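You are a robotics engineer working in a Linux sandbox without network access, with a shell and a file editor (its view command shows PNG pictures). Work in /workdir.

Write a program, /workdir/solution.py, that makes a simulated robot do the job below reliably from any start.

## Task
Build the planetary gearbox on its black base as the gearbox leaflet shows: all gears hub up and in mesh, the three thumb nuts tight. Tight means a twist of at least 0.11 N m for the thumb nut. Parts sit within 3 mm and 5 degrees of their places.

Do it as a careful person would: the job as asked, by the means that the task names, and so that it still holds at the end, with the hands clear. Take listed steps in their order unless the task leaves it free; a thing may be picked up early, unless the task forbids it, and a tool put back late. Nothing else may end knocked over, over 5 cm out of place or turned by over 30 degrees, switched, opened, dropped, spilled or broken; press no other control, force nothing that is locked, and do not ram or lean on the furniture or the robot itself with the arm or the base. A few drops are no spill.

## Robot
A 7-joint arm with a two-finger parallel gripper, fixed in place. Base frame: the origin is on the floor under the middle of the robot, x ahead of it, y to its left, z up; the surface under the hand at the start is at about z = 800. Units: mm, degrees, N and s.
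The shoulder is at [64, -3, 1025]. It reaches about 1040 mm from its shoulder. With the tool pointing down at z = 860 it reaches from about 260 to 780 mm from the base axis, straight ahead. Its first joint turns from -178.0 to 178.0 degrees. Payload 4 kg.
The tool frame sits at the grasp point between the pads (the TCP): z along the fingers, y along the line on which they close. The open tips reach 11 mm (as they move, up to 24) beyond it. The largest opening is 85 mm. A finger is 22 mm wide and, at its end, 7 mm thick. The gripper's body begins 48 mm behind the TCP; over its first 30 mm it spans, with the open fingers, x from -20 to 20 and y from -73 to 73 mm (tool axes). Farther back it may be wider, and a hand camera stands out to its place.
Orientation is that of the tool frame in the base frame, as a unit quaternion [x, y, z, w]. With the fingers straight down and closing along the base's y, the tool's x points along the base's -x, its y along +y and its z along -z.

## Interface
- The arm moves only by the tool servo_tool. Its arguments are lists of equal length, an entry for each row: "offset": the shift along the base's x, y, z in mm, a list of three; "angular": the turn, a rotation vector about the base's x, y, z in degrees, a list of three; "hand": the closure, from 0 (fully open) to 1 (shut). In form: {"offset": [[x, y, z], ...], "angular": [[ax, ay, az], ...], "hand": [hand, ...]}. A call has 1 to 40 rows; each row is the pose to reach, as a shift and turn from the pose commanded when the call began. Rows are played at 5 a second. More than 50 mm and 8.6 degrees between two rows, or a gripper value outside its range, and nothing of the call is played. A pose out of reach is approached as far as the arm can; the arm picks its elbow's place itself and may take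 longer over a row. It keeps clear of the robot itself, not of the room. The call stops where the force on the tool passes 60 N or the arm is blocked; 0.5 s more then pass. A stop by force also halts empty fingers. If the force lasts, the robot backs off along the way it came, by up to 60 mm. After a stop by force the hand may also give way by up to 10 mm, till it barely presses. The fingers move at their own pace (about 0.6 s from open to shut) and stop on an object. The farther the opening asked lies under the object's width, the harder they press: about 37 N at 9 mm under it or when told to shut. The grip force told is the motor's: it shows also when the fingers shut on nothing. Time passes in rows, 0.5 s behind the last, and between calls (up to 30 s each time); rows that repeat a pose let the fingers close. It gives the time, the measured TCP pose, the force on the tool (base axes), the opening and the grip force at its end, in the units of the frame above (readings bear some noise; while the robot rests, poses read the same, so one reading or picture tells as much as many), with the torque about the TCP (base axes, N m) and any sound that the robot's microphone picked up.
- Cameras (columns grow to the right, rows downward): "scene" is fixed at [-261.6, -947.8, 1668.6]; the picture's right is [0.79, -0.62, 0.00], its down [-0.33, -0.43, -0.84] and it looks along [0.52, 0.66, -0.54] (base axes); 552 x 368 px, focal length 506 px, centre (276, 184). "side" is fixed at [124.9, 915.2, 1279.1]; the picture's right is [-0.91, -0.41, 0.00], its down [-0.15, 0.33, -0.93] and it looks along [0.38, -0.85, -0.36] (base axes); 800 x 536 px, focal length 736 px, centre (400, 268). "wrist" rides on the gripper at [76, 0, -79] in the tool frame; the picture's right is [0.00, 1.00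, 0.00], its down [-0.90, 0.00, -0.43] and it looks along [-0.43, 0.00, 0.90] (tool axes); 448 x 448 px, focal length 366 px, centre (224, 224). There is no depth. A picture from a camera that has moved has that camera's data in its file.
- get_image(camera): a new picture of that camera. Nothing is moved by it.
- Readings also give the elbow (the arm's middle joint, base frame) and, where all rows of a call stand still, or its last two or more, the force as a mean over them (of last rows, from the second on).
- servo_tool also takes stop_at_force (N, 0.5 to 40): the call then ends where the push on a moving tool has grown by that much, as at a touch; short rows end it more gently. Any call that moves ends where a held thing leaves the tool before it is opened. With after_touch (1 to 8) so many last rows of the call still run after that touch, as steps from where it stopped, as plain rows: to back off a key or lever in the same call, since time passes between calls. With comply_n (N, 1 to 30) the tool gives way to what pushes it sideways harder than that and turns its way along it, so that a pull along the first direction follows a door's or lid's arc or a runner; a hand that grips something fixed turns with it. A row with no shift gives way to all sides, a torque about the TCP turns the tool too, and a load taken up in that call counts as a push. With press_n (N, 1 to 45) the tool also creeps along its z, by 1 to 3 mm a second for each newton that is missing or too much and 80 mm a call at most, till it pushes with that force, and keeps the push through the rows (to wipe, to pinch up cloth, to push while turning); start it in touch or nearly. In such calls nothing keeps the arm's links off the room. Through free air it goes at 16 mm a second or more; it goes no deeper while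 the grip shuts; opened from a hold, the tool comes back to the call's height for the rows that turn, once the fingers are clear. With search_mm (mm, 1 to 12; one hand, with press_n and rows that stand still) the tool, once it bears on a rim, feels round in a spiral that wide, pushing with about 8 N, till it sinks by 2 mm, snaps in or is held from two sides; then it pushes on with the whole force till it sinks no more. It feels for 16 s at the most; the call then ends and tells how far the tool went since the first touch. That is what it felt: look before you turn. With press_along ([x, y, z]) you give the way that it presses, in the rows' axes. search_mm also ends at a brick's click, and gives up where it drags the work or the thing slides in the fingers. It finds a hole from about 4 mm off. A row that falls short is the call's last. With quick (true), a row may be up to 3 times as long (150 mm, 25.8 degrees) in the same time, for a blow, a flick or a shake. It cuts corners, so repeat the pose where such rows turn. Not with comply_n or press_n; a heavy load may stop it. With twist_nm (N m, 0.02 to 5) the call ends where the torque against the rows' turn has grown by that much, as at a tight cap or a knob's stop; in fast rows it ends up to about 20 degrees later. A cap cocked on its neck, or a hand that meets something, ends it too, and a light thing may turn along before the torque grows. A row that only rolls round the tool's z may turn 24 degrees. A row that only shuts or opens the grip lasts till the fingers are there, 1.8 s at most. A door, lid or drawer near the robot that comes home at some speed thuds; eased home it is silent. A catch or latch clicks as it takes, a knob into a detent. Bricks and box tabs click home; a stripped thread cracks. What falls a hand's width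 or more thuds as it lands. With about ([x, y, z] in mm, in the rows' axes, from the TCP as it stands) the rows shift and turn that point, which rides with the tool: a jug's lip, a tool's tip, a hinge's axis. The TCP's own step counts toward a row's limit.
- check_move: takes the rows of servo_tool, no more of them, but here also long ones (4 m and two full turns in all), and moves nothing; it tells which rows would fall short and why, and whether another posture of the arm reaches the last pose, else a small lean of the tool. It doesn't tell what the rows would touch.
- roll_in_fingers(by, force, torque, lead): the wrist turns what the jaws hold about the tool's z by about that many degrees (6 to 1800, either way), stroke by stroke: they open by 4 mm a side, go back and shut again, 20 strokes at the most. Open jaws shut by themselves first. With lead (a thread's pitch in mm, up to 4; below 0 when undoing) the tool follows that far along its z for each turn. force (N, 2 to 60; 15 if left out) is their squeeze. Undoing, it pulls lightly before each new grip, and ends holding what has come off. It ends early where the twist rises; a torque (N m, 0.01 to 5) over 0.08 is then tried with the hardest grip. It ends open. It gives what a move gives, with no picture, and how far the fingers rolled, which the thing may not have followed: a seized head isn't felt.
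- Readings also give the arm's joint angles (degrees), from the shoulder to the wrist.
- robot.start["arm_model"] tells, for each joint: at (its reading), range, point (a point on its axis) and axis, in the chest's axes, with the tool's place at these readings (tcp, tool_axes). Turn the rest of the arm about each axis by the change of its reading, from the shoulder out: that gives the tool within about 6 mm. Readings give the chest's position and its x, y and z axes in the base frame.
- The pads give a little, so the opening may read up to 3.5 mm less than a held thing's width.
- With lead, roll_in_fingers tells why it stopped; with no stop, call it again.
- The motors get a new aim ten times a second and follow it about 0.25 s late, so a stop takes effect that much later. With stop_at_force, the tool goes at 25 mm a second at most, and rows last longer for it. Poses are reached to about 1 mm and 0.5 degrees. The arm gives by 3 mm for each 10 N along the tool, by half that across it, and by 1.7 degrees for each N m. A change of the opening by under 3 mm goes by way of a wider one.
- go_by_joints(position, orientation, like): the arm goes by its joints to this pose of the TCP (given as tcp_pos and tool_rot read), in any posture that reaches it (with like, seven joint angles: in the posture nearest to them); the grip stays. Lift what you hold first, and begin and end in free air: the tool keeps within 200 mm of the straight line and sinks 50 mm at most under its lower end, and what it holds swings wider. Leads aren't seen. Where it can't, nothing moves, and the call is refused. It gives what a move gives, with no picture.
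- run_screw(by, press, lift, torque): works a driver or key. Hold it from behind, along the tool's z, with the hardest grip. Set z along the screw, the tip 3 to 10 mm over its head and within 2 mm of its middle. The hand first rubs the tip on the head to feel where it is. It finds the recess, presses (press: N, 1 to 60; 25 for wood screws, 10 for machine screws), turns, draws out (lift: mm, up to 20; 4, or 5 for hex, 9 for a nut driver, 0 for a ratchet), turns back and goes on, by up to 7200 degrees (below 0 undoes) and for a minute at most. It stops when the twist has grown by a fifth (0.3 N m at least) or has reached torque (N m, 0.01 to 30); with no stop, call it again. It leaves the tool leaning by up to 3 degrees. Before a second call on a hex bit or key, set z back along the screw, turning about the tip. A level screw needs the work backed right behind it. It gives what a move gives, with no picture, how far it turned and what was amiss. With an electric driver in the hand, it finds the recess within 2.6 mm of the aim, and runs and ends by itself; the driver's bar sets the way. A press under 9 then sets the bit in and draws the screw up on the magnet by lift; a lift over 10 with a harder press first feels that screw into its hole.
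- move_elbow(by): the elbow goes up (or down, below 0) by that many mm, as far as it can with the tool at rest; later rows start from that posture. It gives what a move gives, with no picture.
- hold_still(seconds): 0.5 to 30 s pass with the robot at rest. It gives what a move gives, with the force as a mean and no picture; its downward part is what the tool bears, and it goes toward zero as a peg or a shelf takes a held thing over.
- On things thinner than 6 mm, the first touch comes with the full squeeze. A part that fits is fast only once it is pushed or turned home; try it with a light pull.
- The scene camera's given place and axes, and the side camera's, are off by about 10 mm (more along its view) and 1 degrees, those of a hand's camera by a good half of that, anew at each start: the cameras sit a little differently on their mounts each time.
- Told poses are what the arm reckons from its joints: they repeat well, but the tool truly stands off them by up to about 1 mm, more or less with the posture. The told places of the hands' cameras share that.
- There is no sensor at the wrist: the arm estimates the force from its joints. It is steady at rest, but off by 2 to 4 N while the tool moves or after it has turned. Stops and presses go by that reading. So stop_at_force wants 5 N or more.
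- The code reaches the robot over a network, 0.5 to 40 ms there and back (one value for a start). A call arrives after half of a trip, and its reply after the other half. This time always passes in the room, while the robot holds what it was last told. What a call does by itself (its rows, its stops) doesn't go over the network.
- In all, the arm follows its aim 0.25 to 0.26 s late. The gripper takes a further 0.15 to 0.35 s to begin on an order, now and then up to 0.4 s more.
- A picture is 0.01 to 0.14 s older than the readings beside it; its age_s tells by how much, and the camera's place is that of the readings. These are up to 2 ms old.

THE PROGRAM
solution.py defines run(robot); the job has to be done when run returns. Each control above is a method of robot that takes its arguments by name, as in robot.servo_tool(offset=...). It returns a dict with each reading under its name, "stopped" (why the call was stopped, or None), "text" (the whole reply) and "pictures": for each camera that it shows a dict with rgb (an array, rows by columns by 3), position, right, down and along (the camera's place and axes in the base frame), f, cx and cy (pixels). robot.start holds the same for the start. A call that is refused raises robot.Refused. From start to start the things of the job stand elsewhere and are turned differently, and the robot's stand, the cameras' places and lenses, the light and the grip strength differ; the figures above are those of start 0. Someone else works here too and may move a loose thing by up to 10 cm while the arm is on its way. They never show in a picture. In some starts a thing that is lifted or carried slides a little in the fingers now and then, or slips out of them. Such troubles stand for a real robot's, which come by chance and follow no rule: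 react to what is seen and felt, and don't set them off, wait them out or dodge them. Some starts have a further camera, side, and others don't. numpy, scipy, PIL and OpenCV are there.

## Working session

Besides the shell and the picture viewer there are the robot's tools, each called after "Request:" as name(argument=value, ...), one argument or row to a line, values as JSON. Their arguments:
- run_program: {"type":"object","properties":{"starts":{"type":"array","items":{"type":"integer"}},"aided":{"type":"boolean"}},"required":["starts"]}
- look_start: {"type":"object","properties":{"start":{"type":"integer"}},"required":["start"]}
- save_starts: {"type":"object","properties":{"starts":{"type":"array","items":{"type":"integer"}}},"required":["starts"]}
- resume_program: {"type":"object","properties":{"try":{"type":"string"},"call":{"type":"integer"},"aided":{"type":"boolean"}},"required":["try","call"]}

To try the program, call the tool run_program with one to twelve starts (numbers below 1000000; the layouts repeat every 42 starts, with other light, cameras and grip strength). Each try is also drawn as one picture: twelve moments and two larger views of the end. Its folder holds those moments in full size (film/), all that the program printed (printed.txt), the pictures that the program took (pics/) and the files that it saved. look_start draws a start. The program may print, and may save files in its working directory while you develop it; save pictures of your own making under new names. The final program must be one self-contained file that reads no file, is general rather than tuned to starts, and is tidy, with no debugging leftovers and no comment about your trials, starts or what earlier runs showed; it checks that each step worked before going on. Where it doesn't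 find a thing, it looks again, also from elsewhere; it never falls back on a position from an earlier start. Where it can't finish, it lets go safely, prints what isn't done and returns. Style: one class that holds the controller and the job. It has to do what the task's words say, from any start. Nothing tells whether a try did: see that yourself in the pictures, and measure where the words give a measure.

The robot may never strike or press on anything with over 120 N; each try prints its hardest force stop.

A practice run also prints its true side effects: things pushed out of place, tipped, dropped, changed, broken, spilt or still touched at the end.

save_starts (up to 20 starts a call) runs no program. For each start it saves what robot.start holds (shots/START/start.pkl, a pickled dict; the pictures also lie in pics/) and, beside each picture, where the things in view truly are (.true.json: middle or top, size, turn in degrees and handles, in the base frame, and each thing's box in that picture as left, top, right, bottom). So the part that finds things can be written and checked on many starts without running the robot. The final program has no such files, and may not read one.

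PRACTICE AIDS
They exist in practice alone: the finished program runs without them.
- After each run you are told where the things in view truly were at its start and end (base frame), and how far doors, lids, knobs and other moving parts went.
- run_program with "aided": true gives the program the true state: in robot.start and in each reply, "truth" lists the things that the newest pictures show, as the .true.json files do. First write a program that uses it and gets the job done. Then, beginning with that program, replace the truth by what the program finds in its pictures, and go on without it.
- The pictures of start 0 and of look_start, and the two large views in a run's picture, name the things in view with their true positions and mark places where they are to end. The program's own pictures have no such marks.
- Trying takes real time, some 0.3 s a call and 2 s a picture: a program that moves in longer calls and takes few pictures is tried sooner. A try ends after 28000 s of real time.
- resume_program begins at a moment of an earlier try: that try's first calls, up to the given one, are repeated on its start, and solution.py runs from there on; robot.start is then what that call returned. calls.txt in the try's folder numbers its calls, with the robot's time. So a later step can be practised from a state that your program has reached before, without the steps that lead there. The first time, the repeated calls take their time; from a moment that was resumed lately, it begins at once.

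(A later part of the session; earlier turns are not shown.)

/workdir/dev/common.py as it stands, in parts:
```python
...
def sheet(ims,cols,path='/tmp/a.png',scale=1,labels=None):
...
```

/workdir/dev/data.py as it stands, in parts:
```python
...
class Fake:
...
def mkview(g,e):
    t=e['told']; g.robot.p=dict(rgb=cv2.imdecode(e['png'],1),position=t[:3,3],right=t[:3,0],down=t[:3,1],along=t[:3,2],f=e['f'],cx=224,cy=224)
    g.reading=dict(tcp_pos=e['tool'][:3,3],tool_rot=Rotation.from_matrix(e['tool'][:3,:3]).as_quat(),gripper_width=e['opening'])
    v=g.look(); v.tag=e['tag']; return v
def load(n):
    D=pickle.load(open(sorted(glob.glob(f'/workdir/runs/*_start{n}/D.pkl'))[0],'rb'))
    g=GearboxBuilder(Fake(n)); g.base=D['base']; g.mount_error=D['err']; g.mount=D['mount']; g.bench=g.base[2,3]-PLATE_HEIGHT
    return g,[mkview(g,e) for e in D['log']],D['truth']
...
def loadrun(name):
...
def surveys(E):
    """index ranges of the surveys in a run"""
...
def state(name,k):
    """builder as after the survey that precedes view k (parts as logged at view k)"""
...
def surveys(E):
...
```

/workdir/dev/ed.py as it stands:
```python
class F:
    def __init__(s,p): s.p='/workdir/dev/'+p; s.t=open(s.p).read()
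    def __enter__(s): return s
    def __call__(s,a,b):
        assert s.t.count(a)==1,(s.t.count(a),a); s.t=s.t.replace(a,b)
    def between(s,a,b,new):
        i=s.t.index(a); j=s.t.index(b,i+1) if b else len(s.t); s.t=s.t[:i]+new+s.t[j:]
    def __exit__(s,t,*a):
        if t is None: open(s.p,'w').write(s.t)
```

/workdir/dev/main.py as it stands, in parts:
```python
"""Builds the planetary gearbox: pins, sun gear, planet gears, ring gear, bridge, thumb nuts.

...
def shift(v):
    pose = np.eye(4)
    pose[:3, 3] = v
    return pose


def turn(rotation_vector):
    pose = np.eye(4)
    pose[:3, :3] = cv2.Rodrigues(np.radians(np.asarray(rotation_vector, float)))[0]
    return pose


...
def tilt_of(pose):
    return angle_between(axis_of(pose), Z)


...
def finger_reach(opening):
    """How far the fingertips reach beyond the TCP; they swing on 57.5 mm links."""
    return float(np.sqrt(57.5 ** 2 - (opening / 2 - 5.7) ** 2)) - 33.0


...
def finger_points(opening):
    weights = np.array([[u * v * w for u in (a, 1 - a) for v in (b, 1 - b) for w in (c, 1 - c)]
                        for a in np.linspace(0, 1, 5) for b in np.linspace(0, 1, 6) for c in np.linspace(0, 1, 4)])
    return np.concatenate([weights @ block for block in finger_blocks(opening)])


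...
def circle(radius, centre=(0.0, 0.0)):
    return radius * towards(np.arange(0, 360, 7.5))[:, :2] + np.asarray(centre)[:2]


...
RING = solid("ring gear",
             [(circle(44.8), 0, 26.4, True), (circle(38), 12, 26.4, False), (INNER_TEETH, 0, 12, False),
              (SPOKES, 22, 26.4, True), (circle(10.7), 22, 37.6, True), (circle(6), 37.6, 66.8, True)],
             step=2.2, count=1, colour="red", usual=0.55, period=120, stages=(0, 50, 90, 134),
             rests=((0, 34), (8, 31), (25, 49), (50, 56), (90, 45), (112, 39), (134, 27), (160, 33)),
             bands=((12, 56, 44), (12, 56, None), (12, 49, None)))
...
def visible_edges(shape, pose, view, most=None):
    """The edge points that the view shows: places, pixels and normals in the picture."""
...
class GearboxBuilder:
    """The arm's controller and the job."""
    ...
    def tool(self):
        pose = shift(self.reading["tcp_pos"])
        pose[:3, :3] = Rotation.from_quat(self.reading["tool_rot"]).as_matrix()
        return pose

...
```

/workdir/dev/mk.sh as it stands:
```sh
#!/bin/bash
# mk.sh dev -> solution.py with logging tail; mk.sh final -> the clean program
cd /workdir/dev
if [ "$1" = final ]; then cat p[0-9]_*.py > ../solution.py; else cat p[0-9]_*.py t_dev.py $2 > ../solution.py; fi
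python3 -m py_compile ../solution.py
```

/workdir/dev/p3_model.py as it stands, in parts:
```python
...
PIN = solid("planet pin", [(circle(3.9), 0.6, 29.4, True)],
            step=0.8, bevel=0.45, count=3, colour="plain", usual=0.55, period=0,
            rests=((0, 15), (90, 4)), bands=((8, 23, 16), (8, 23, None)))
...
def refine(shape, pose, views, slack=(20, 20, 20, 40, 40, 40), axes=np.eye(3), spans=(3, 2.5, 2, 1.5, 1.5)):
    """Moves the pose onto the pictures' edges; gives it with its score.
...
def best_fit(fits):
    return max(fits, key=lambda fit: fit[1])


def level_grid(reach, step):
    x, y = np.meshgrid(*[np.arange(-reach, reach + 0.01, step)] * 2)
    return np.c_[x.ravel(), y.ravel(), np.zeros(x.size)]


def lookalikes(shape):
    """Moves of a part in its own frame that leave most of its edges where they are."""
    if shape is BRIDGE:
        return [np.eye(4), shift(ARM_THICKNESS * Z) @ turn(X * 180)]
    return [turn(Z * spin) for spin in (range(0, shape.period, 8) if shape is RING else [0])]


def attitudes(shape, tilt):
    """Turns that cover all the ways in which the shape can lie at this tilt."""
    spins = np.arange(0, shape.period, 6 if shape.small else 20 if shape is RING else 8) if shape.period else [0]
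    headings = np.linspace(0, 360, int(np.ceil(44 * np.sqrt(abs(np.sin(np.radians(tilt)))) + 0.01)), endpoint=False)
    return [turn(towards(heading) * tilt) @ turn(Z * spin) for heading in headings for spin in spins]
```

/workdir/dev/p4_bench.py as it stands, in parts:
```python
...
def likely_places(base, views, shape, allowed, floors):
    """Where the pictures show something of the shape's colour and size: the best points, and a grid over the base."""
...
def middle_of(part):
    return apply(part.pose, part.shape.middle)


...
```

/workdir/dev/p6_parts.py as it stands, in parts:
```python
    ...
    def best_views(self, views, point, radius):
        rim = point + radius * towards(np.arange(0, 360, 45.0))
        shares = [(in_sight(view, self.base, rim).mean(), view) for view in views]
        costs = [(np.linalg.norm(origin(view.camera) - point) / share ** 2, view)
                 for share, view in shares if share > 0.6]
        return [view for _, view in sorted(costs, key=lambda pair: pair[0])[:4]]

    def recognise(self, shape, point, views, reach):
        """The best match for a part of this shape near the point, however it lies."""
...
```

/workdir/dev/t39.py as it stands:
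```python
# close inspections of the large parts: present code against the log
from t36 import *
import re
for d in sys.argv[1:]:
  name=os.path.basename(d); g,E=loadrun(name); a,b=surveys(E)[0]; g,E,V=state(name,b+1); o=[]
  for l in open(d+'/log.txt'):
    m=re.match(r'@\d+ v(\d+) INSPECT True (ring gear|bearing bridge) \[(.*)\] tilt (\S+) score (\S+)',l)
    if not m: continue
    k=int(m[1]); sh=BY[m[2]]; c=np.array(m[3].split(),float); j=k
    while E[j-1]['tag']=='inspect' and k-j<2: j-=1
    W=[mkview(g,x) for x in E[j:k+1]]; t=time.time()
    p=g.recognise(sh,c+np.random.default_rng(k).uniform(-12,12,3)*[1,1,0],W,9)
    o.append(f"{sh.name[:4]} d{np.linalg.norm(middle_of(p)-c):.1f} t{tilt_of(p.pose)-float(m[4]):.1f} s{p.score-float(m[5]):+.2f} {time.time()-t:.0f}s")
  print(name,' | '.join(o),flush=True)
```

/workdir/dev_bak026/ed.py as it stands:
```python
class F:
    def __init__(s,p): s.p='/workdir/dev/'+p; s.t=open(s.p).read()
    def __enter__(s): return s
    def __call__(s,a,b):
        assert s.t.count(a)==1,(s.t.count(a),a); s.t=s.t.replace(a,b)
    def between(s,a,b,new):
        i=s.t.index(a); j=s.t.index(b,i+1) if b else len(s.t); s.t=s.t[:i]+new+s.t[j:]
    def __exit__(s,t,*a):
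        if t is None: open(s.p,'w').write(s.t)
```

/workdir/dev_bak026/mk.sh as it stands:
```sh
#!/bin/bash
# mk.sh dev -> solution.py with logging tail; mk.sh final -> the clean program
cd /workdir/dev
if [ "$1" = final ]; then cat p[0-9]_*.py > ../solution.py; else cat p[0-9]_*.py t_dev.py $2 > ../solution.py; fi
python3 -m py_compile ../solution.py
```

```bash
cd /workdir/dev; python3 ev.py 027; for d in ../runs/027*; do echo == $d; grep -h "HARNESS\|DROP\|PICK\|PLAN_MOVE" $d/log.txt | sed -E 's/\[[^]]*\] tilt ([0-9.]+) spin [-0-9.]+ part/lean \1 part/; s/ring gear//; s/\.[0-9]+//g' | cut -c1-110; done
```

```text
== 027_start204
   @0 S(v36) I1.1/t9/z840 PICK SET_ I1.1/t134/z835 !pick@121 I1.2/t134/z835 !pick@139 I1.1/t134/z835 !pick@157 S(v74) S(v98) S(v122) I1.1/t134/z835 !pick@321 I1.2/t134/z835 !pick@339 I1.1/t134/z835 !pick@356 S(v155) S(v179) FAILED
   lowest confirm 9 tight 
== 027_start217
   @0  S(v36) I1.1/t1/z833 PICK SET_ I1.1/t134/z834 !pick@120 I1.1/t134/z834 PICK SET_ I1.1/t0/z841 PICK
   @160  S(v77) I1.0/t134/z827 PICK SET_ I1.1/t1/z841 PICK
   @256 THUD S(v110) S(v134) S(v158) i0.2 S(v185) FAILED
   lowest confirm 9 tight 
== 027_start23
   @0  S(v37) I1.2/t6/z838 PICK SET_ I1.2/t134/z835 !pick@124 I1.2/t134/z835 !pick@140 I1.2/t134/z835 PICK SET_ I1.1/t0/z841 PICK
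   @180 S(v81) I1.0/t125/z833 !pick@250 I0.9/t123/z832 !pick@267 S(v112) I1.1/t127/z832 !pick@334 I1.1/t127/z832 !pick@353 I1.1/t127/z832 !pick@371 S(v145) i0.2 S(v172) i0.2 S(v199) I0.9/t124/z832 !pick@549 I0.9/t124/z832 !pick@565 I1.0/t126/z833 !pick@581 FAILED
   lowest confirm 9 tight 
== 027_start243
   @0  S(v36) I1.1/t0/z841 PICK SET_ I1.2/t134/z835 PICK SET_ i0.4 S(v73) I1.1/t4/z844 PICK
   @202 S(v101) S(v125) i0.3 S(v152) i0.4 S(v179) i0.4 FAILED
   lowest confirm 9 tight 
== 027_start248
   @0  S(v35) I1.1/t1/z834 PICK SET_ I1.2/t135/z835 !pick@124 I1.2/t134/z835 PICK SET_ I0.6/t7/z844 PICK
   @166  S(v76) I1.2/t21/z896 PICK SET_ I1.2/t0/z841 PICK
   @263  S(v112) I1.0/t134/z828 PICK SET_ I0.9/t90/z852 PICK SET_ I1.1/t0/z841 PICK
   @402  S(v154) I1.0/t1/z875 PICK
   @471 SET_ FAILED
   lowest confirm 9 tight 
== 027_start256
   @0  S(v36) I1.1/t0/z841 PICK SET_ I1.2/t134/z834 !pick@119 I1.1/t134/z835 PICK SET_ I1.1/t0/z841 PICK
   @158  S(v77) I0.9/t134/z827 PICK SET_ i0.4 S(v109) I1.1/t0/z841 PICK
   @308  THUD S(v137) I1.0/t134/z827 !pick@378 I1.2/t134/z826 !pick@395 I1.2/t134/z826 PICK SET_ I1.1/t0/z841 PICK
   @457  S(v181) I0.9/t42/z834 PICK SET_ I1.1/t0/z808 PICK
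   @557 SET_ FAILED
   lowest confirm 9 tight 
== 027_start259
   @0  S(v36) I1.2/t0/z833 PICK SET_ I1.1/t134/z834 !pick@119 I1.1/t134/z835 PICK SET_ I1.1/t0/z841 PICK
   @161  S(v77) I1.1/t43/z880 !pick@233 I1.1/t39/z881 !pick@259 I1.1/t27/z885 PICK SET_ I1.1/t0/z840 PICK
   @311  S(v130) i0.3 S(v157) S(v181) i0.4 S(v208) I1.1/t34/z918 PICK SET_ I1.1/t0/z841 PICK
   @570 SET_ I1.0/t0/z815 !pick@592 FAILED
   lowest confirm 9 tight 
== 027_start38
   @0 S(v35) I1.1/t0/z834 PICK SET_ I1.2/t134/z835 !pick@125 I1.2/t134/z835 !pick@144 I1.1/t134/z835 !pick@163 S(v72) S(v96) S(v120) I1.0/t134/z835 !pick@333 I1.1/t134/z835 !pick@352 I1.1/t134/z835 !pick@371 S(v152) S(v175) FAILED
   lowest confirm 9 tight 
== ../runs/027_start204
@84 v38 HARNESS flip True
@95 v40 PICK True  [ 493  -114  839] pitch 50 roll 24 gap 11 w 12 37
@111 v43 PLAN_MOVE lean 140 part [ 606 -125  843] tilt 50 spin 0
@121 v44 PICK False  [ 582 -129  835] pitch 90 roll -138 gap 11 w 23 0
@129 v46 PLAN_MOVE lean 140 part [ 604 -125  843] tilt 50 spin -0
@139 v47 PICK False  [ 584 -128  835] pitch 90 roll -141 gap 11 w 23 0
@146 v49 PLAN_MOVE lean 150 part [ 591 -174  843] tilt 50 spin 180
@157 v50 PICK False  [ 584 -128  835] pitch 80 roll -145 gap 11 w 23 0
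@310 v124 PLAN_MOVE lean 140 part [ 591 -174   843] tilt 50 spin 180
@321 v125 PICK False  [ 584 -129  835] pitch 90 roll -141 gap 11 w 22 0
@329 v127 PLAN_MOVE lean 150 part [ 591 -174  843] tilt 50 spin 60
@339 v128 PICK False  [ 584 -128  835] pitch 80 roll -144 gap 6 w 18 0
@346 v130 PLAN_MOVE lean 140 part [ 591 -174  843] tilt 50 spin 60
@356 v131 PICK False  [ 582 -131  835] pitch 90 roll -141 gap 11 w 22 0
@454 v179 HARNESS failed harness: too many surveys
== ../runs/027_start217
@84 v38 HARNESS flip True
@93 v40 PICK True  [424  45 832] pitch 50 roll 66 gap 11 w 12 27
@110 v43 PLAN_MOVE lean 140 part [ 523 -194  842] tilt 50 spin -100
@120 v44 PICK False  [ 525 -189  834] pitch 90 roll 119 gap 11 w 23 0
@127 v46 PLAN_MOVE lean 150 part [ 540 -146  842] tilt 50 spin 80
@137 v48 PICK True  [ 524 -188  834 ] pitch 80 roll 121 gap 11 w 12 27
@160 v53 PICK True  [ 544 -136  840] pitch 0 roll 68 gap 11 w 11 28
@163 v53 DROP  [-17  91  73 ] 5
@220 v79 PLAN_MOVE lean 120 part [ 521  -193  842] tilt 50 spin -140
@230 v81 PICK True  [655 238 826] pitch 110 roll -1 gap 11 w 12 27
@256 v86 PICK True  [ 525  -185   840] pitch 0 roll -7 gap 11 w 11 28
@257 v86 DROP  [49 42 98] 14
@462 v185 HARNESS failed no  was found
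== ../runs/027_start23
@87 v39 HARNESS flip True
@98 v41 PICK True  [ 534 -206  837] pitch 50 roll 53 gap 11 w 12 29
@115 v44 PLAN_MOVE lean 140 part [575  40 842] tilt 50 spin 20
@124 v45 PICK False  [569   1 835] pitch 90 roll 124 gap 11 w 23 0
@130 v47 PLAN_MOVE lean 150 part [572  41 842] tilt 50 spin 20
@140 v48 PICK False  [569   2 835] pitch 80 roll 123 gap 11 w 23 0
@147 v50 PLAN_MOVE lean 150 part [572  41 842] tilt 50 spin 20
@157 v52 PICK True  [569   2 835] pitch 80 roll 121 gap 11 w 12 29
@180 v57 PICK True  [572  39 840] pitch 0 roll -6 gap 11 w 12 29
@182 v57 DROP  [-12.    81  95] 6
@239 v83 PLAN_MOVE lean 150 part [575  -9 842] tilt 50 spin -20
@250 v84 PICK False  [571 430 837] pitch 80 roll -64 gap 11 w 22 0
@257 v86 PLAN_MOVE lean 150 part [577  -9 842] tilt 50 spin -20
@267 v88 PICK False  [576 433 837] pitch 80 roll -61 gap 11 w 0 23
@323 v114 PLAN_MOVE lean 150 part [573 -10 842] tilt 50 spin -40
@334 v115 PICK False  [548 416  836] pitch 80 roll -73 gap 11 w 22 0
@342 v117 PLAN_MOVE lean 140 part [574  40 842] tilt 50 spin 120
@353 v118 PICK False  [551 416 836] pitch 90 roll -67 gap 11 w 22 0
@361 v120 PLAN_MOVE lean 130 part [575  40 842] tilt 50 spin 120
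@371 v121 PICK False  [555 418 836] pitch 100 roll -61 gap 11 w 22 0
@538 v201 PLAN_MOVE lean 140 part [573   41 842] tilt 50 spin -120
@549 v202 PICK False  [558 426 837] pitch 90 roll -64 gap 6 w 18 0
@555 v204 PLAN_MOVE lean 150 part [575 -10 842] tilt 50 spin 0
@565 v205 PICK False  [562 428 837 ] pitch 80 roll -68 gap 11 w 22 0
@572 v207 PLAN_MOVE lean 130 part [574  40 842] tilt 50 spin -160
@581 v208 PICK False  [566  435 837] pitch 100 roll -59 gap 6 w 18 0
@581 v208 HARNESS failed harness: too many surveys
== ../runs/027_start243
@85 v38 HARNESS flip True
@94 v40 PICK True  [625 -80 840 ] pitch 50 roll -98 gap 11 w 11 28
@112 v43 PLAN_MOVE lean 130 part [ 574 -229   842] tilt 50 spin -20
@122 v45 PICK True  [ 591 -234  834] pitch 100 roll 65 gap 11 w 11 29
@202 v77 PICK True  [ 570 -244  843] pitch 0 roll -8 gap 11 w 11 28
@204 v77 DROP  [14 49 89] 6
@420 v182 HARNESS failed no  was found
== ../runs/027_start248
@86 v37 HARNESS flip True
@97 v39 PICK True  [ 635 -181  833] pitch 50 roll -60 gap 11 w 11 38
@114 v42 PLAN_MOVE lean 140 part [ 491 -164  843] tilt 50 spin -160
@124 v43 PICK False  [ 478 -150   835] pitch 90 roll 136 gap 11 w 23 0
@132 v45 PLAN_MOVE lean 150 part [ 506 -115  843] tilt 50 spin 20
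@142 v47 PICK True  [ 477 -150  835] pitch 80 roll 141 gap 11 w 11 37
@166 v53 PICK True  [ 514 -110  843] pitch 0 roll -16 gap 11 w 11 39
@168 v53 DROP  [ -1 -60  83] 6
@226 v78 PLAN_MOVE lean 180 part [ 497 -140.    809] tilt 0 spin 160
@234 v80 PICK True  [494 -23 895] pitch 0 roll -73 gap 11 w 11 37
@263 v89 PICK True  [ 497 -140  841] pitch 0 roll -28 gap 11 w 11 37
@265 v89 DROP  [22 78 83] 0
@323 v114 PLAN_MOVE lean 150 part [ 488 -172  853] tilt 90 spin -60
@333 v116 PICK True  [563 280 827] pitch 120 roll 29 gap 11 w 10 37
@349 v119 PLAN_MOVE lean 130 part [ 497 -140.    809] tilt 0 spin 80
@359 v121 PICK True  [ 491 -139  852] pitch 50 roll -113 gap 11 w 11 37
@382 v126 PICK True  [ 496 -139  841] pitch 0 roll 0 gap 11 w 11 37
@402 v131 PICK True bearing bridge [ 393 -242  816 ] pitch 0 roll -1 gap 11 w 33 37
@405 v131 DROP bearing bridge [ 1 59 86] 17
@471 v158 PICK True bearing bridge [517 111 874] pitch 0 roll 7 gap 11 w 33 37
== ../runs/027_start256
@82 v38 HARNESS flip True
@93 v40 PICK True  [ 593 -177  840] pitch 50 roll -54 gap 11 w 12 32
@109 v43 PLAN_MOVE lean 140 part [ 550 -239   842 ] tilt 50 spin -100
@119 v44 PICK False  [ 553 -229  835] pitch 90 roll 109 gap 11 w 23 0
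@126 v46 PLAN_MOVE lean 150 part [ 550 -239   842 ] tilt 50 spin -100
@137 v48 PICK True  [ 553 -229  835] pitch 80 roll 111 gap 11 w 11 33
@158 v53 PICK True  [ 550 -240  841] pitch 0 roll 14 gap 11 w 12 32
@160 v53 DROP  [ 34 -46  75] 8
@216 v79 PLAN_MOVE lean 130 part [ 548 -238  842 ] tilt 50 spin -60
@227 v81 PICK True  [ 701 -184  827] pitch 100 roll -51 gap 11 w 12 32
@308 v113 PICK True  [ 541 -254  840] pitch 0 roll 12 gap 11 w 12 32
@309 v113 DROP  [ 34 -51.    94] 5
@367 v139 PLAN_MOVE lean 140 part [ 549.   -239  842 ] tilt 50 spin 40
@378 v140 PICK False  [ 690 -192  827] pitch 90 roll -106 gap 11 w 23 0
@385 v142 PLAN_MOVE lean 140 part [ 550 -239  842 ] tilt 50 spin 40
@395 v143 PICK False  [ 691 -194  827] pitch 90 roll -108 gap 11 w 23 0
@403 v145 PLAN_MOVE lean 140 part [ 550 -239  842 ] tilt 50 spin 40
@413 v147 PICK True  [ 691 -194  827] pitch 90 roll -108 gap 11 w 11 32
@435 v152 PICK True  [ 551  -240  840] pitch 0 roll -11 gap 11 w 11 33
@457 v157 PICK True bearing bridge [ 562 -385   813] pitch 0 roll -38 gap 11 w 34 32
@461 v157 DROP bearing bridge [-8 56 77] 19
@517 v183 PLAN_MOVE lean 180 part [529 454 800] tilt 0 spin -0
@526 v185 PICK True bearing bridge [644 117 833] pitch 0 roll 54 gap 11 w 33 32
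@557 v194 PICK True bearing bridge [529 454 807] pitch 0 roll 4 gap 11 w 33 32
== ../runs/027_start259
@82 v38 HARNESS flip True
@92 v40 PICK True  [423  49 832] pitch 50 roll -54 gap 11 w 11 28
@109 v43 PLAN_MOVE lean 140 part [ 523 -189  842] tilt 50 spin -20
@119 v44 PICK False  [ 525 -187  835] pitch 90 roll 122 gap 11 w 23 0
@126 v46 PLAN_MOVE lean 150 part [ 536 -140  842] tilt 50 spin 40
@137 v48 PICK True  [ 524 -186   835] pitch 80 roll 131 gap 11 w 12 28
@161 v53 PICK True  [ 536 -139  840] pitch 0 roll -24 gap 11 w 12 28
@164 v53 DROP  [-45   41  72 ] 9
@220 v79 PLAN_MOVE lean 180 part [ 527 -164  808] tilt 0 spin 80
@233 v81 PICK False  [511 116 880] pitch 0 roll -94 gap 11 w 16 0
@247 v87 PLAN_MOVE lean 180 part [ 527 -164  808] tilt 0 spin -100
@259 v89 PICK False  [511 117 880] pitch 0 roll 87 gap 11 w 16 0
@273 v95 PLAN_MOVE lean 180 part [ 527 -164  808] tilt 0 spin 80
@281 v97 PICK True  [508 120 884] pitch 0 roll -80 gap 11 w 11 29
@311 v106 PICK True  [ 527 -163  840] pitch 0 roll 1 gap 11 w 12 28
@313 v106 DROP  [-24  -45  88] 6
@531 v211 PLAN_MOVE lean 170 part [ 527 -164  808] tilt 0 spin 20
@540 v213 PICK True  [553  22 917] pitch 10 roll 28 gap 11 w 12 28
@570 v222 PICK True  [ 527 -162  840] pitch 0 roll -6 gap 11 w 12 28
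@592 v227 PICK False bearing bridge [ 581 -325  815] pitch 0 roll 4 gap 11 w 0 23
@592 v227 HARNESS failed harness: too many surveys
== ../runs/027_start38
@87 v37 HARNESS flip True
@98 v39 PICK True  [ 636 -181  833] pitch 50 roll -59 gap 11 w 11 35
@115 v42 PLAN_MOVE lean 140 part [ 492  -164  843] tilt 50 spin -0
@125 v43 PICK False  [ 506 -165  835] pitch 90 roll 86 gap 11 w 23 0
@133 v45 PLAN_MOVE lean 150 part [ 492 -164  843] tilt 50 spin 0
@144 v46 PICK False  [ 507 -165  835] pitch 80 roll 91 gap 11 w 22 0
@152 v48 PLAN_MOVE lean 150 part [ 492 -164   843] tilt 50 spin 0
@163 v49 PICK False  [ 507 -166  835] pitch 80 roll 92 gap 11 w 23 0
@323 v122 PLAN_MOVE lean 150 part [ 510 -116  843] tilt 50 spin 60
@333 v123 PICK False  [ 507 -166  835] pitch 80 roll 92 gap 11 w 23 0
@342 v125 PLAN_MOVE lean 140 part [ 492 -164  843] tilt 50 spin -0
@352 v126 PICK False  [ 508  -166  835] pitch 90 roll 87 gap 11 w 22 0
@360 v128 PLAN_MOVE lean 150 part [ 492 -164  843] tilt 50 spin -0
@371 v129 PICK False  [ 507  -166  835] pitch 80 roll 91 gap 11 w 22 0
@473 v175 HARNESS failed harness: too many surveys
```

```bash
cd /workdir/runs; f(){ grep -B6 "^@$2 v[0-9]* PICK" 027_start$1/log.txt | sed -E 's/ T\[[^]]*\]//; s/ q\[[^]]*\]//' | cut -c1-170; }; f 204 121; f 204 157; f 38 144; f 23 250; f 259 233; cd ../dev; export OMP_NUM_THREADS=1 OPENBLAS_NUM_THREADS=1; cat > t35.py <<'EOF'
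from data import *
ims=[];L=[]
for name,ks in (('027_start204',(43,44)),('027_start38',(45,46)),('027_start23',(83,84)),('027_start243',(78,80)),('027_start259',(107,109,81,89))):
    g,E=loadrun(name)
    for k in ks:
        v=mkview(g,E[k]); im=v.image.copy(); e=E[k]
        P=[v.tool@e['held'][1]] if e['held'] else [p for n,p in e['parts'] if n=='ring gear']
        for pose in P:
          for p in visible_edges(RING,pose,v)[1]: cv2.circle(im,tuple(np.rint(p).astype(int).tolist()),1,(0,255,0),-1)
        ims.append(im);L.append(f'{name[-3:]} {k}')
sheet(ims,4,labels=L,scale=.8)
EOF
python3 t35.py
```

```text
   #115 238.8 servo 6r [  0.   0. -90.] [ 0. -0. -0.]  -> [608.6, -77.6, 870.3] F[-1.2, 0.4, -3.0] w23.2/0.1  
   #117 239.8 servo 2r [-4.01 -9.14 -9.57] [ 0.1 -0.1  0.3]  -> [604.4, -86.2, 861.2] F[-2.4, 1.6, -0.2] w23.2/0.1  
   #118 241.9 servo 8r [ -9.35 -22.72 -23.5 ] [ 0. -0. -0.] {'stop_at_force': 10} -> [595.0, -109.0, 837.3] F[2.2, -0.3, -1.6] w23.2/0.1  
   #119 243.4 servo 3r [0. 0. 0.] [ 0. -0. -0.]  -> [595.1, -109.0, 837.3] F[0.6, -2.5, -1.2] w22.0/37.9  
   #120 245.1 servo 3r [0. 0. 0.] [ 0. -0. -0.]  -> [595.0, -109.1, 837.3] F[0.6, -2.5, -3.0] w23.2/0.0  
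   #121 246.6 servo 5r [13.19 32.08 33.18] [ 0. -0. -0.]  -> [607.7, -76.6, 871.0] F[1.6, -2.9, -0.5] w23.2/0.1  
@121 v44 PICK False ring gear [ 582.11 -129.91  835.61] pitch 90.00 roll -138.80 gap 11 w 23.20 0.10
   #151 336.6 servo 6r [  0.  -0. -90.] [-11.3   6.4  -0. ]  -> [621.2, -71.1, 863.7] F[-0.2, 0.5, 2.7] w23.2/0.1  
   #153 337.6 servo 2r [-5.64 -9.92 -7.99] [-0.1  0.   0.1]  -> [616.3, -80.9, 856.8] F[0.4, 0.2, 0.5] w23.2/0.0  
   #154 339.7 servo 8r [-13.84 -24.41 -19.2 ] [-0.  0.  0.] {'stop_at_force': 10} -> [601.9, -105.8, 837.0] F[-0.9, -0.3, -1.3] w23.2/0.1  
   #155 341.2 servo 3r [0. 0. 0.] [-0.  0.  0.]  -> [602.0, -105.6, 836.8] F[-1.2, 1.4, -0.4] w21.2/37.8  
   #156 342.9 servo 3r [0. 0. 0.] [-0.  0.  0.]  -> [602.0, -105.7, 836.8] F[-0.6, 1.9, 0.3] w23.2/0.1  
   #157 344.4 servo 5r [19.53 34.46 27.11] [-0.  0.  0.]  -> [621.7, -71.1, 863.8] F[-0.9, 0.6, 0.2] w23.2/0.1  
@157 v50 PICK False ring gear [ 584.81 -128.99  835.61] pitch 80.00 roll -145.30 gap 11 w 23.20 0.10
   #138 288.1 servo 7r [   0.    0. -105.] [0. 0. 0.]  -> [454.7, -209.0, 864.3] F[0.4, 0.1, 0.4] w23.5/0.1  
   #140 289.1 servo 2r [ 8.07  7.84 -8.44] [ 0.2 -0.6 -0.1]  -> [462.6, -201.7, 855.6] F[1.4, 0.8, -0.3] w23.5/0.0  
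   #141 291.3 servo 8r [ 20.9   19.11 -18.81] [0. 0. 0.] {'stop_at_force': 10} -> [483.4, -182.6, 836.6] F[-2.3, 0.3, -0.1] w23.5/0.0  
   #142 292.8 servo 3r [0. 0. 0.] [0. 0. 0.]  -> [483.4, -182.6, 836.8] F[-1.7, 0.4, 0.2] w21.2/36.0  
   #143 294.5 servo 3r [0. 0. 0.] [0. 0. 0.]  -> [483.3, -182.7, 836.7] F[-1.6, -0.1, -0.5] w22.9/0.1  
   #144 296.0 servo 5r [-29.51 -26.99  26.55] [0. 0. 0.]  -> [454.1, -209.6, 863.8] F[-0.5, 1.2, -1.6] w22.9/0.0  
@144 v46 PICK False ring gear [ 507.08 -165.74  835.85] pitch 80.00 roll 91.79 gap 11 w 22.90 0.00
   #244 497.4 servo 5r [  0.   0. -60.] [ 0.  0. -0.]  -> [511.6, 434.4, 875.1] F[0.1, 1.7, 2.5] w22.9/0.1  
   #246 498.4 servo 2r [ 8.62 -1.22 -7.32] [-0.   0.2  0.9]  -> [519.5, 432.7, 868.1] F[0.2, -0.1, 0.6] w22.9/0.2  
   #247 500.5 servo 8r [ 23.92  -0.99 -24.14] [ 0. -0. -0.] {'stop_at_force': 10} -> [544.5, 431.4, 844.4] F[-0.4, 0.0, -0.8] w22.9/0.0  
   #248 502.0 servo 3r [0. 0. 0.] [ 0. -0. -0.]  -> [542.9, 433.6, 848.8] F[-0.7, -0.6, -0.7] w0.0/24.2 stopped in row 2: the held thing left the tool; the commanded pose
   #249 503.7 servo 3r [0. 0. 0.] [-0. -0.  0.]  -> [542.9, 433.6, 848.8] F[-0.8, -0.2, -1.0] w22.9/0.1  
   #250 505.0 servo 4r [-32.63  -0.3   29.37] [ 0.1  0.3 -0.2]  -> [510.6, 433.1, 877.7] F[0.7, -0.1, -0.5] w22.9/0.1  
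@250 v84 PICK False ring gear [571.97 430.75 837.73] pitch 80.00 roll -64.43 gap 11 w 22.90 0.10
   #228 484.4 servo 8r [ 16.58 -16.06 -24.96] [-0.  0. -0.] {'stop_at_force': 10} -> [495.2, 133.3, 905.9] F[-1.4, 0.9, 2.3] w23.1/0.1  
   #229 486.0 servo 3r [0. 0. 0.] [-0.  0. -0.]  -> [495.2, 133.3, 905.9] F[-1.4, 0.7, 2.1] w12.0/28.8  
@230 v81 CHECK_GRIP ring gear [ 0.21  0.   -0.01] [0.   0.14 0.2 ] 1.05
   #231 488.9 servo 8r [-7.85  7.61 27.94] [-0.  0. -0.] {'stop_at_force': 14} -> [491.1, 135.8, 931.8] F[2.4, -2.2, -3.4] w12.0/29.1 stopped in row 8: TOUCH 
   #232 490.4 servo 3r [0. 0. 0.] [-0.  0. -0.]  -> [491.0, 135.8, 931.8] F[1.1, -1.7, -2.7] w16.1/0.0  
   #233 491.9 servo 5r [-23.4   22.68  35.24] [-0.  0. -0.]  -> [467.3, 158.8, 967.4] F[-0.3, -0.4, -0.9] w16.1/0.0  
@233 v81 PICK False ring gear [511.86 116.73 880.24] pitch 0.00 roll -94.12 gap 11 w 16.10 0.00
```

View /tmp/a.png

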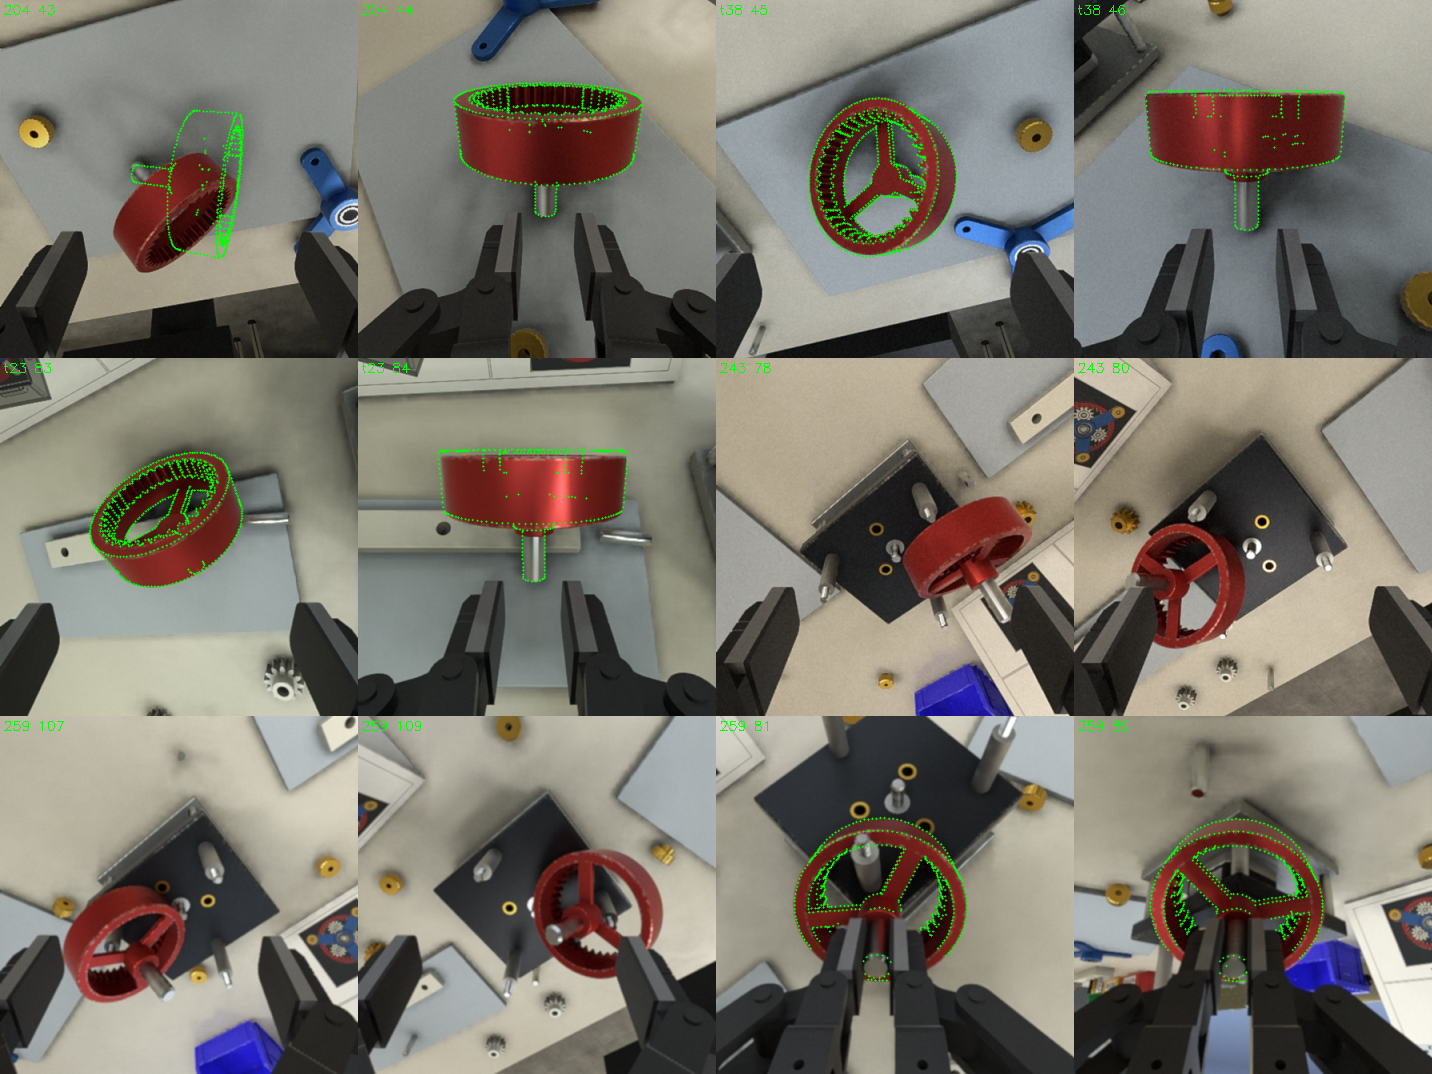

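```bash
cd /workdir/dev; export OMP_NUM_THREADS=1 OPENBLAS_NUM_THREADS=1; cat > e6.py <<'EOF'
from ed import F
with F('p4_bench.py') as f:
    f("tip, fingers = finger_reach(width - 2), finger_points(width + 2)\n","tip, fingers = finger_reach(width - 2), finger_points(width + 2) * [1.25 if part.shape is RING else 1, 1, 1]\n")
with F('p3_model.py') as f:
    f("(12, 49, None)","(12, 52, None)")
with F('p6_parts.py') as f:
    f("middle_of(part) + level_grid(6, 3))].min()","middle_of(part) + level_grid(6 if part.shape.small else 30, 3))].min()")
EOF
python3 e6.py; python3 t40.py 026_start107,4,RING 026_start217,4,RING 027_start23,1,RING 027_start217,1,RING 027_start256,1,RING 027_start256,3,RING | grep -v "^   axis" & cat > t41.py <<'EOF'
from t36 import *
for name,idx,true in (('027_start243',2,(694,103,920)),('027_start259',2,(553,22,917))):
    g,E=loadrun(name); b=surveys(E)[idx][1]; g,E,V=state(name,b)
    a,_=likely_places(g.base,V,RING,g.bench_top,g.floors); print(name,a,true)
    for pt in (a[0],np.r_[true[:2],a[0][2]],np.array(true,float)):
        p=g.recognise(RING,pt,V,8); print('  ',pt,middle_of(p),tilt_of(p.pose),p.score,[[k for k,v in enumerate(V) if v is w][0] for w in g.best_views(V,pt,49)])
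EOF
sleep 3; python3 t41.py; wait
```

```text
027_start243 [[687.41  98.06 885.  ]] (694, 103, 920)
   [687.41  98.06 885.  ] [689.95 105.36 912.93] 25.97526504835724 0.25866511395447833 [1, 0, 13, 3]
   [694. 103. 885.] [669.51 102.99 886.97] 142.22699276965554 0.5118177318395289 [1, 13, 0, 3]
   [694. 103. 920.] [688.28  97.01 922.45] 29.83019216106394 0.3595088953113131 [1, 13, 3, 0]
027_start259 [[550.54  22.84 885.  ]] (553, 22, 917)
   [550.54  22.84 885.  ] [559.95  20.14 917.85] 44.79125188678695 0.41090395485810943 [3, 2, 0, 1]
   [553.  22. 885.] [556.69  26.01 918.19] 43.939240730257886 0.5056904334638989 [3, 2, 0, 1]
   [553.  22. 917.] [558.86  25.3  918.85] 46.95478151676865 0.48015986933949845 [3, 0, 2, 13]
026_start107,4,RING [695. 422. 827.] 134 1.06 7s ('width', 12, 'pitch', 120, 'lean', 17, 'closing', np.float64(0.16), 'knob', array([-49.03,  38.8 ,  46.5 ]), 'to tilt', 90, 'lean', 30)
026_start217,4,RING [635. -70. 827.] 133 1.0 7s ('width', 12, 'pitch', 120, 'lean', 13, 'closing', np.float64(-0.0), 'knob', array([ 49.03, -38.8 ,  46.5 ]), 'to tilt', 90, 'lean', 30)
027_start23,1,RING [573. 430. 832.] 125 0.93 2s ('width', 12, 'pitch', 90, 'lean', 35, 'closing', np.float64(0.0), 'knob', array([-4. , -0. , 21.5]), 'to tilt', 50, 'lean', 40)
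027_start217,1,RING [655. 238. 827.] 135 0.91 1s ('width', 12, 'pitch', 110, 'lean', 25, 'closing', np.float64(0.0), 'knob', array([ 8.6, -0. , 22.3]), 'to tilt', 50, 'lean', 60)
027_start256,1,RING [ 702. -185.  827.] 134 1.08 1s ('width', 12, 'pitch', 110, 'lean', 24, 'closing', np.float64(0.0), 'knob', array([ 8.6, -0. , 22.3]), 'to tilt', 50, 'lean', 60)
027_start256,3,RING [ 691. -193.  827.] 134 1.04 1s ('width', 12, 'pitch', 90, 'lean', 44, 'closing', np.float64(0.0), 'knob', array([-4. ,  0. , 18.5]), 'to tilt', 50, 'lean', 40)
```

```bash
cd /workdir/dev; export OMP_NUM_THREADS=1 OPENBLAS_NUM_THREADS=1; cat > e6.py <<'EOF'
from ed import F
with F('p3_model.py') as f:
    f('''rests=((0, 34), (8, 31), (25, 49), (50, 56), (90, 45), (112, 39), (134, 27), (160, 33)),''',
      '''rests=((0, 34), (8, 31), (22, 48), (36, 53), (50, 56), (66, 54), (90, 45), (118, 36), (134, 27)),''')
EOF
python3 e6.py; python3 t41.py & sleep 2; python3 t37.py 026_start14,3 026_start35,3 026_start38,3,4,5 026_start256,3 027_start23,1,2 027_start248,1 027_start259,1; wait
```

```text
026_start14 3 118 ring [524 175 881] t46 s1.21 28s | bear  20s
026_start35 3 118 ring [584  84 897] t55 s1.20 d13.0/36/31 20s | bear  1s
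026_start38 3 114 ring [459 -48 847] t19 s0.93 d5.7/9/-5 6s | bear [ 460 -112  817] t180 s0.78 d0.0/0/0 10s
026_start38 4 147 ring [417   2 856] t59 s0.77 21s | bear [470 430 813] t7 s1.04 d0.0/0/0 4s
026_start38 5 174 ring [417   3 856] t59 s0.75 19s | bear [511 105 875] t0 s1.01 8s
027_start243 [[687.41  98.06 885.  ]] (694, 103, 920)
   [687.41  98.06 885.  ] [692.59 102.29 924.14] 37.36208838320375 0.3789155062958482 [1, 0, 13, 3]
   [694. 103. 885.] [669.51 102.99 886.97] 142.22699276965554 0.5118177318395289 [1, 13, 0, 3]
   [694. 103. 920.] [694.1  101.96 918.88] 37.45530378198764 1.063880106332942 [1, 13, 3, 0]
027_start259 [[550.54  22.84 885.  ]] (553, 22, 917)
   [550.54  22.84 885.  ] [552.9   22.75 917.68] 33.161045907533946 1.1361431309033065 [3, 2, 0, 1]
   [553.  22. 885.] [556.69  26.01 918.19] 43.939240730257886 0.5056904334638989 [3, 2, 0, 1]
   [553.  22. 917.] [558.86  25.3  918.85] 46.95478151676865 0.48015986933949845 [3, 0, 2, 13]
026_start256 3 118 ring [ 650 -129  832] t126 s0.96 d5.3/8/-10 14s | bear [636 132 832] t9 s0.96 d0.2/0/0 5s
027_start23 1 81 ring [606 429 855] t55 s0.64 d40.1/180/-16 13s | bear [705  78 811] t6 s1.03 d0.0/0/0 4s
027_start23 2 112 ring [581 413 856] t54 s0.75 d40.3/180/-50 13s | bear [704  78 811] t6 s1.04 d0.0/0/-0 4s
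027_start248 1 76 ring [496 -20 887] t22 s0.52 d9.2/15/-0 18s | bear [ 393 -243  817] t0 s1.07 d0.0/0/-0 3s
027_start259 1 77 ring [512 117 881] t43 s1.12 d0.1/0/-0 26s | bear [ 582 -325  815] t0 s1.06 d0.0/0/0 4s
```

```bash
cd /workdir/dev; export OMP_NUM_THREADS=1 OPENBLAS_NUM_THREADS=1; cat > t42.py <<'EOF'
# caches hard cases for the large parts
from t36 import *
C=[]
for name,idx,sh,true,tilt in (('027_start243',2,'RING',(694,102,919),37),('027_start259',2,'RING',(553,23,918),33),('026_start14',3,'RING',(524,175,881),46),('026_start35',3,'RING',(584,84,897),55),
   ('026_start38',4,'RING',(451,8,835),121),('027_start23',1,'RING',(573,430,832),125),('027_start248',1,'RING',(494,-23,896),21),('027_start259',1,'RING',(512,117,881),43),('026_start217',6,'RING',(632,-66,827),133),('026_start38',3,'RING',(459,-48,847),19),
   ('027_start256',4,'BRIDGE',(644,117,834),42),('026_start243',2,'BRIDGE',(693,167,843),30),('026_start204',4,'BRIDGE',(601,129,877),171),('017_start95',2,'BRIDGE',(502,224,915),0)):
    g,E=loadrun(name); b=surveys(E)[idx][1]; g,E,V=state(name,b); s=globals()[sh]
    a,_=likely_places(g.base,V,s,g.bench_top,g.floors)
    W=[v for v in V if any(v is w for p in (a[0],np.array(true,float)) for w in g.best_views(V,p,s.radius+4))]
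    C.append(dict(name=name,sh=sh,true=true,tilt=tilt,pt=a[0],V=W,base=g.base,floors=g.floors,ground=g.ground))
pickle.dump(C,open('/tmp/C.pkl','wb'))
EOF
python3 t42.py; cat > t43.py <<'EOF'
from t36 import *
C=pickle.load(open('/tmp/C.pkl','rb')); g=GearboxBuilder(Fake(0)); r=np.random.default_rng(int(sys.argv[1]))
for c in C:
    g.base,g.floors,g.ground=c['base'],c['floors'],c['ground']; t=time.time()
    p=g.recognise(globals()[c['sh']],c['pt']+r.uniform(-5,5,3)*[1,1,0],c['V'],8)
    print(c['name'],c['sh'],f"d{np.linalg.norm(middle_of(p)-c['true']):.0f} t{tilt_of(p.pose):.0f}/{c['tilt']} s{p.score:.2f} {time.time()-t:.0f}s",flush=True)
EOF
cat > e6.py <<'EOF'
from ed import F
with F('p3_model.py') as f:
    f.between("def lookalikes(","def attitudes(",'''def lookalikes(shape):
    """Moves of a part in its own frame that leave most of its edges where they are."""
    if shape.small:
        return [np.eye(4)]
    flip = shift(shape.prisms[0][2] * Z) @ turn(X * 180)
    return [side @ turn(Z * spin) for side in (np.eye(4), flip) for spin in range(0, 120, 10 if shape is RING else 120)]


''')
with F('p4_bench.py') as f:
    f.between("    if not shape.small:\n        trials = sorted((refine","# ---------------------------------------------------------------- ways to hold",'''    for pictures in [views] if shape.small else [rough, views]:
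        trials = [refine(shape, pose, pictures, slack) for pose, _ in trials]
        trials += [refine(shape, best_fit(trials)[0] @ move, pictures, slack, spans=(6, 5, 4, 3, 2, 1.5))
                   for move in lookalikes(shape)]
        trials = sorted(trials, key=lambda trial: -trial[1])[:10]
    return trials[0]


''')
    f("slack = (9, 9, 0.5, 1, 1, 20) if shape is PIN else (9, 9, 2, 9, 9, 20)","slack = (9, 9, 0.5, 1, 1, 20) if shape is PIN else (9, 9, 2 if shape.small else 9, 9, 9, 20)")
EOF
python3 e6.py; python3 t43.py 1 > /tmp/o1 & sleep 2; python3 t43.py 2 > /tmp/o2; wait; paste /tmp/o1 /tmp/o2
```

```text
027_start243 RING d4 t39/37 s0.36 40s	027_start243 RING d9 t39/37 s0.39 39s
027_start259 RING d0 t34/33 s1.13 39s	027_start259 RING d0 t34/33 s1.14 38s
026_start14 RING d0 t46/46 s1.21 38s	026_start14 RING d0 t46/46 s1.21 34s
026_start35 RING d0 t55/55 s1.21 24s	026_start35 RING d0 t55/55 s1.20 24s
026_start38 RING d0 t121/121 s0.91 27s	026_start38 RING d0 t121/121 s0.91 25s
027_start23 RING d1 t125/125 s0.93 22s	027_start23 RING d1 t125/125 s0.93 21s
027_start248 RING d1 t21/21 s1.19 11s	027_start248 RING d1 t21/21 s1.19 5s
027_start259 RING d1 t43/43 s1.12 38s	027_start259 RING d1 t43/43 s1.13 37s
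026_start217 RING d0 t133/133 s0.96 19s	026_start217 RING d0 t133/133 s0.96 20s
026_start38 RING d1 t19/19 s0.95 5s	026_start38 RING d1 t19/19 s0.94 4s
027_start256 BRIDGE d2 t42/42 s0.86 4s	027_start256 BRIDGE d2 t42/42 s0.87 4s
026_start243 BRIDGE d0 t30/30 s0.88 5s	026_start243 BRIDGE d0 t30/30 s0.84 17s
026_start204 BRIDGE d1 t171/171 s1.01 9s	026_start204 BRIDGE d1 t171/171 s1.01 8s
017_start95 BRIDGE d0 t0/0 s0.94 12s	017_start95 BRIDGE d0 t0/0 s0.94 13s
```

```bash
cd /workdir/dev; export OMP_NUM_THREADS=1 OPENBLAS_NUM_THREADS=1; sed -i 's/INSPECT True (ring/INSPECT (?:True|False) (ring/; s/s{p.score-float(m\[5\]):+.2f}/s{p.score:.2f}({p.score-float(m[5]):+.2f})/' t39.py; (python3 t39.py ../runs/022_start1{05,06,08,09,10,11,12,13,15,16} ../runs/016* > /tmp/o3 2>&1 & sleep 2; python3 t39.py ../runs/027_start{243,259,248,256} > /tmp/o4 2>&1; wait); cat /tmp/o3 /tmp/o4; ./mk.sh final; python3 lint.py | grep -v "unused local"; ./mk.sh dev
```

```text
022_start105 ring d0.0 t0.0 s1.16(-0.00) 2s | bear d0.0 t-0.0 s1.06(+0.00) 2s
022_start106 ring d0.0 t0.0 s1.25(-0.00) 3s | bear d0.0 t0.0 s1.11(+0.01) 2s
022_start108 ring d27.5 t-89.8 s1.13(+0.85) 4s | ring d0.0 t0.0 s1.11(-0.67) 3s | bear d0.0 t0.0 s1.07(+0.01) 2s
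022_start109 ring d0.0 t0.0 s1.26(+0.01) 3s | bear d0.0 t0.0 s1.08(-0.00) 2s | bear d0.0 t0.0 s1.06(-0.64) 2s
022_start110 ring d0.0 t-0.0 s1.18(-0.00) 2s | bear d0.0 t0.0 s1.04(-0.01) 2s
022_start111 ring d0.1 t-0.1 s1.18(-0.01) 3s | bear d0.0 t0.0 s1.04(+0.00) 2s
022_start112 ring d0.0 t0.1 s1.09(+0.01) 3s | bear d0.0 t0.0 s1.03(+0.01) 2s
022_start113 ring d0.0 t-0.0 s1.16(+0.02) 3s | bear d0.0 t-0.0 s1.04(+0.01) 2s
022_start115 ring d0.0 t0.1 s1.18(+0.02) 3s | bear d0.0 t0.0 s1.04(+0.00) 2s
022_start116 ring d0.1 t0.1 s1.22(+0.02) 3s | bear d0.0 t-0.0 s1.07(-0.00) 2s
016_start84 ring d0.0 t-0.0 s1.15(-0.00) 3s | bear d0.1 t0.1 s1.06(-0.01) 2s
016_start85 ring d0.0 t-0.0 s1.16(+0.00) 3s | bear d0.0 t0.0 s1.06(+0.00) 2s
016_start86 ring d0.1 t-0.1 s1.26(+0.02) 3s | bear d0.0 t0.0 s1.05(+0.00) 2s
016_start87 ring d0.1 t0.1 s1.25(+0.03) 3s | ring d0.0 t-0.1 s1.25(-0.74) 3s | bear d0.0 t-0.0 s1.06(+0.01) 2s
016_start88 ring d0.0 t-0.0 s1.17(-0.00) 3s | bear d0.0 t-0.0 s1.03(+0.00) 2s
016_start89 ring d0.0 t0.1 s1.21(+0.00) 3s | bear d0.0 t-0.0 s1.03(+0.00) 2s
016_start90 ring d0.0 t0.1 s1.14(+0.01) 3s | ring d0.0 t-0.0 s1.18(+0.01) 3s | bear d0.0 t0.0 s1.08(+0.00) 2s
016_start91 ring d0.0 t-0.0 s1.13(+0.00) 3s | bear d0.0 t0.0 s1.03(+0.01) 2s
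016_start92 ring d0.1 t-0.1 s1.15(+0.01) 3s | bear d0.0 t0.0 s1.03(-0.00) 2s
016_start93 ring d0.0 t0.0 s1.20(+0.01) 3s | bear d0.0 t0.0 s1.08(+0.00) 2s
027_start243 ring d0.0 t-0.0 s1.14(+0.00) 3s | ring d0.0 t0.0 s1.16(+0.00) 11s | ring d12.1 t-22.4 s1.09(+0.72) 4s | ring d0.1 t-0.1 s1.13(+0.02) 3s | ring d11.9 t35.5 s1.09(+0.75) 34s | ring d5.0 t10.8 s1.07(+0.68) 33s | ring d5.3 t9.6 s1.10(+0.69) 34s
027_start259 ring d0.1 t-0.0 s1.16(+0.00) 3s | ring d0.0 t-0.0 s1.15(+0.01) 12s | ring d0.0 t0.1 s1.06(-0.00) 13s | ring d0.0 t0.1 s1.09(+0.00) 3s | ring d0.0 t-0.1 s1.09(+0.01) 23s | ring d0.8 t1.4 s1.09(+0.02) 21s | ring d0.1 t-0.0 s1.15(-0.00) 7s | ring d0.0 t0.0 s1.14(-0.00) 3s | ring d9.3 t7.4 s1.14(+0.79) 33s | ring d39.6 t-108.8 s1.13(+0.69) 33s | ring d0.0 t0.0 s1.13(-0.00) 35s | ring d0.1 t0.1 s1.18(+0.03) 3s | bear d0.0 t0.0 s1.04(+0.00) 2s
027_start248 ring d0.0 t0.1 s1.13(+0.01) 3s | ring d0.0 t-0.0 s1.17(-0.00) 13s | ring d0.1 t-0.1 s1.17(-0.04) 13s | ring d8.4 t-6.5 s1.12(+0.50) 4s | ring d0.0 t0.1 s1.19(+0.01) 22s | ring d0.0 t-0.0 s1.19(+0.00) 3s | ring d0.0 t0.0 s1.02(-0.00) 13s | ring d0.0 t0.0 s0.90(-0.01) 12s | ring d0.0 t0.0 s1.17(+0.02) 3s | bear d0.0 t-0.0 s1.05(-0.00) 2s | bear d0.0 t-0.0 s1.03(-0.00) 6s
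027_start256 ring d0.0 t-0.0 s1.14(+0.00) 3s | ring d0.0 t0.0 s1.20(-0.00) 13s | ring d0.0 t0.0 s1.15(+0.00) 12s | ring d0.0 t0.0 s1.12(-0.00) 3s | ring d0.0 t0.0 s0.93(-0.02) 12s | ring d10.4 t-8.7 s1.12(+0.69) 4s | ring d0.0 t0.0 s1.15(+0.00) 3s | ring d0.1 t0.0 s0.90(-0.08) 12s | ring d0.0 t0.0 s1.18(-0.00) 12s | ring d0.0 t-0.0 s1.16(-0.00) 13s | ring d0.0 t0.1 s1.12(+0.02) 3s | bear d0.0 t0.0 s1.00(+0.00) 2s | bear d0.1 t0.0 s0.92(-0.00) 6s | bear d0.0 t-0.0 s1.07(-0.00) 2s
unused globals {'run', '_'}
undefined attrs set() unused {'__init__', 'run'}
long []
```

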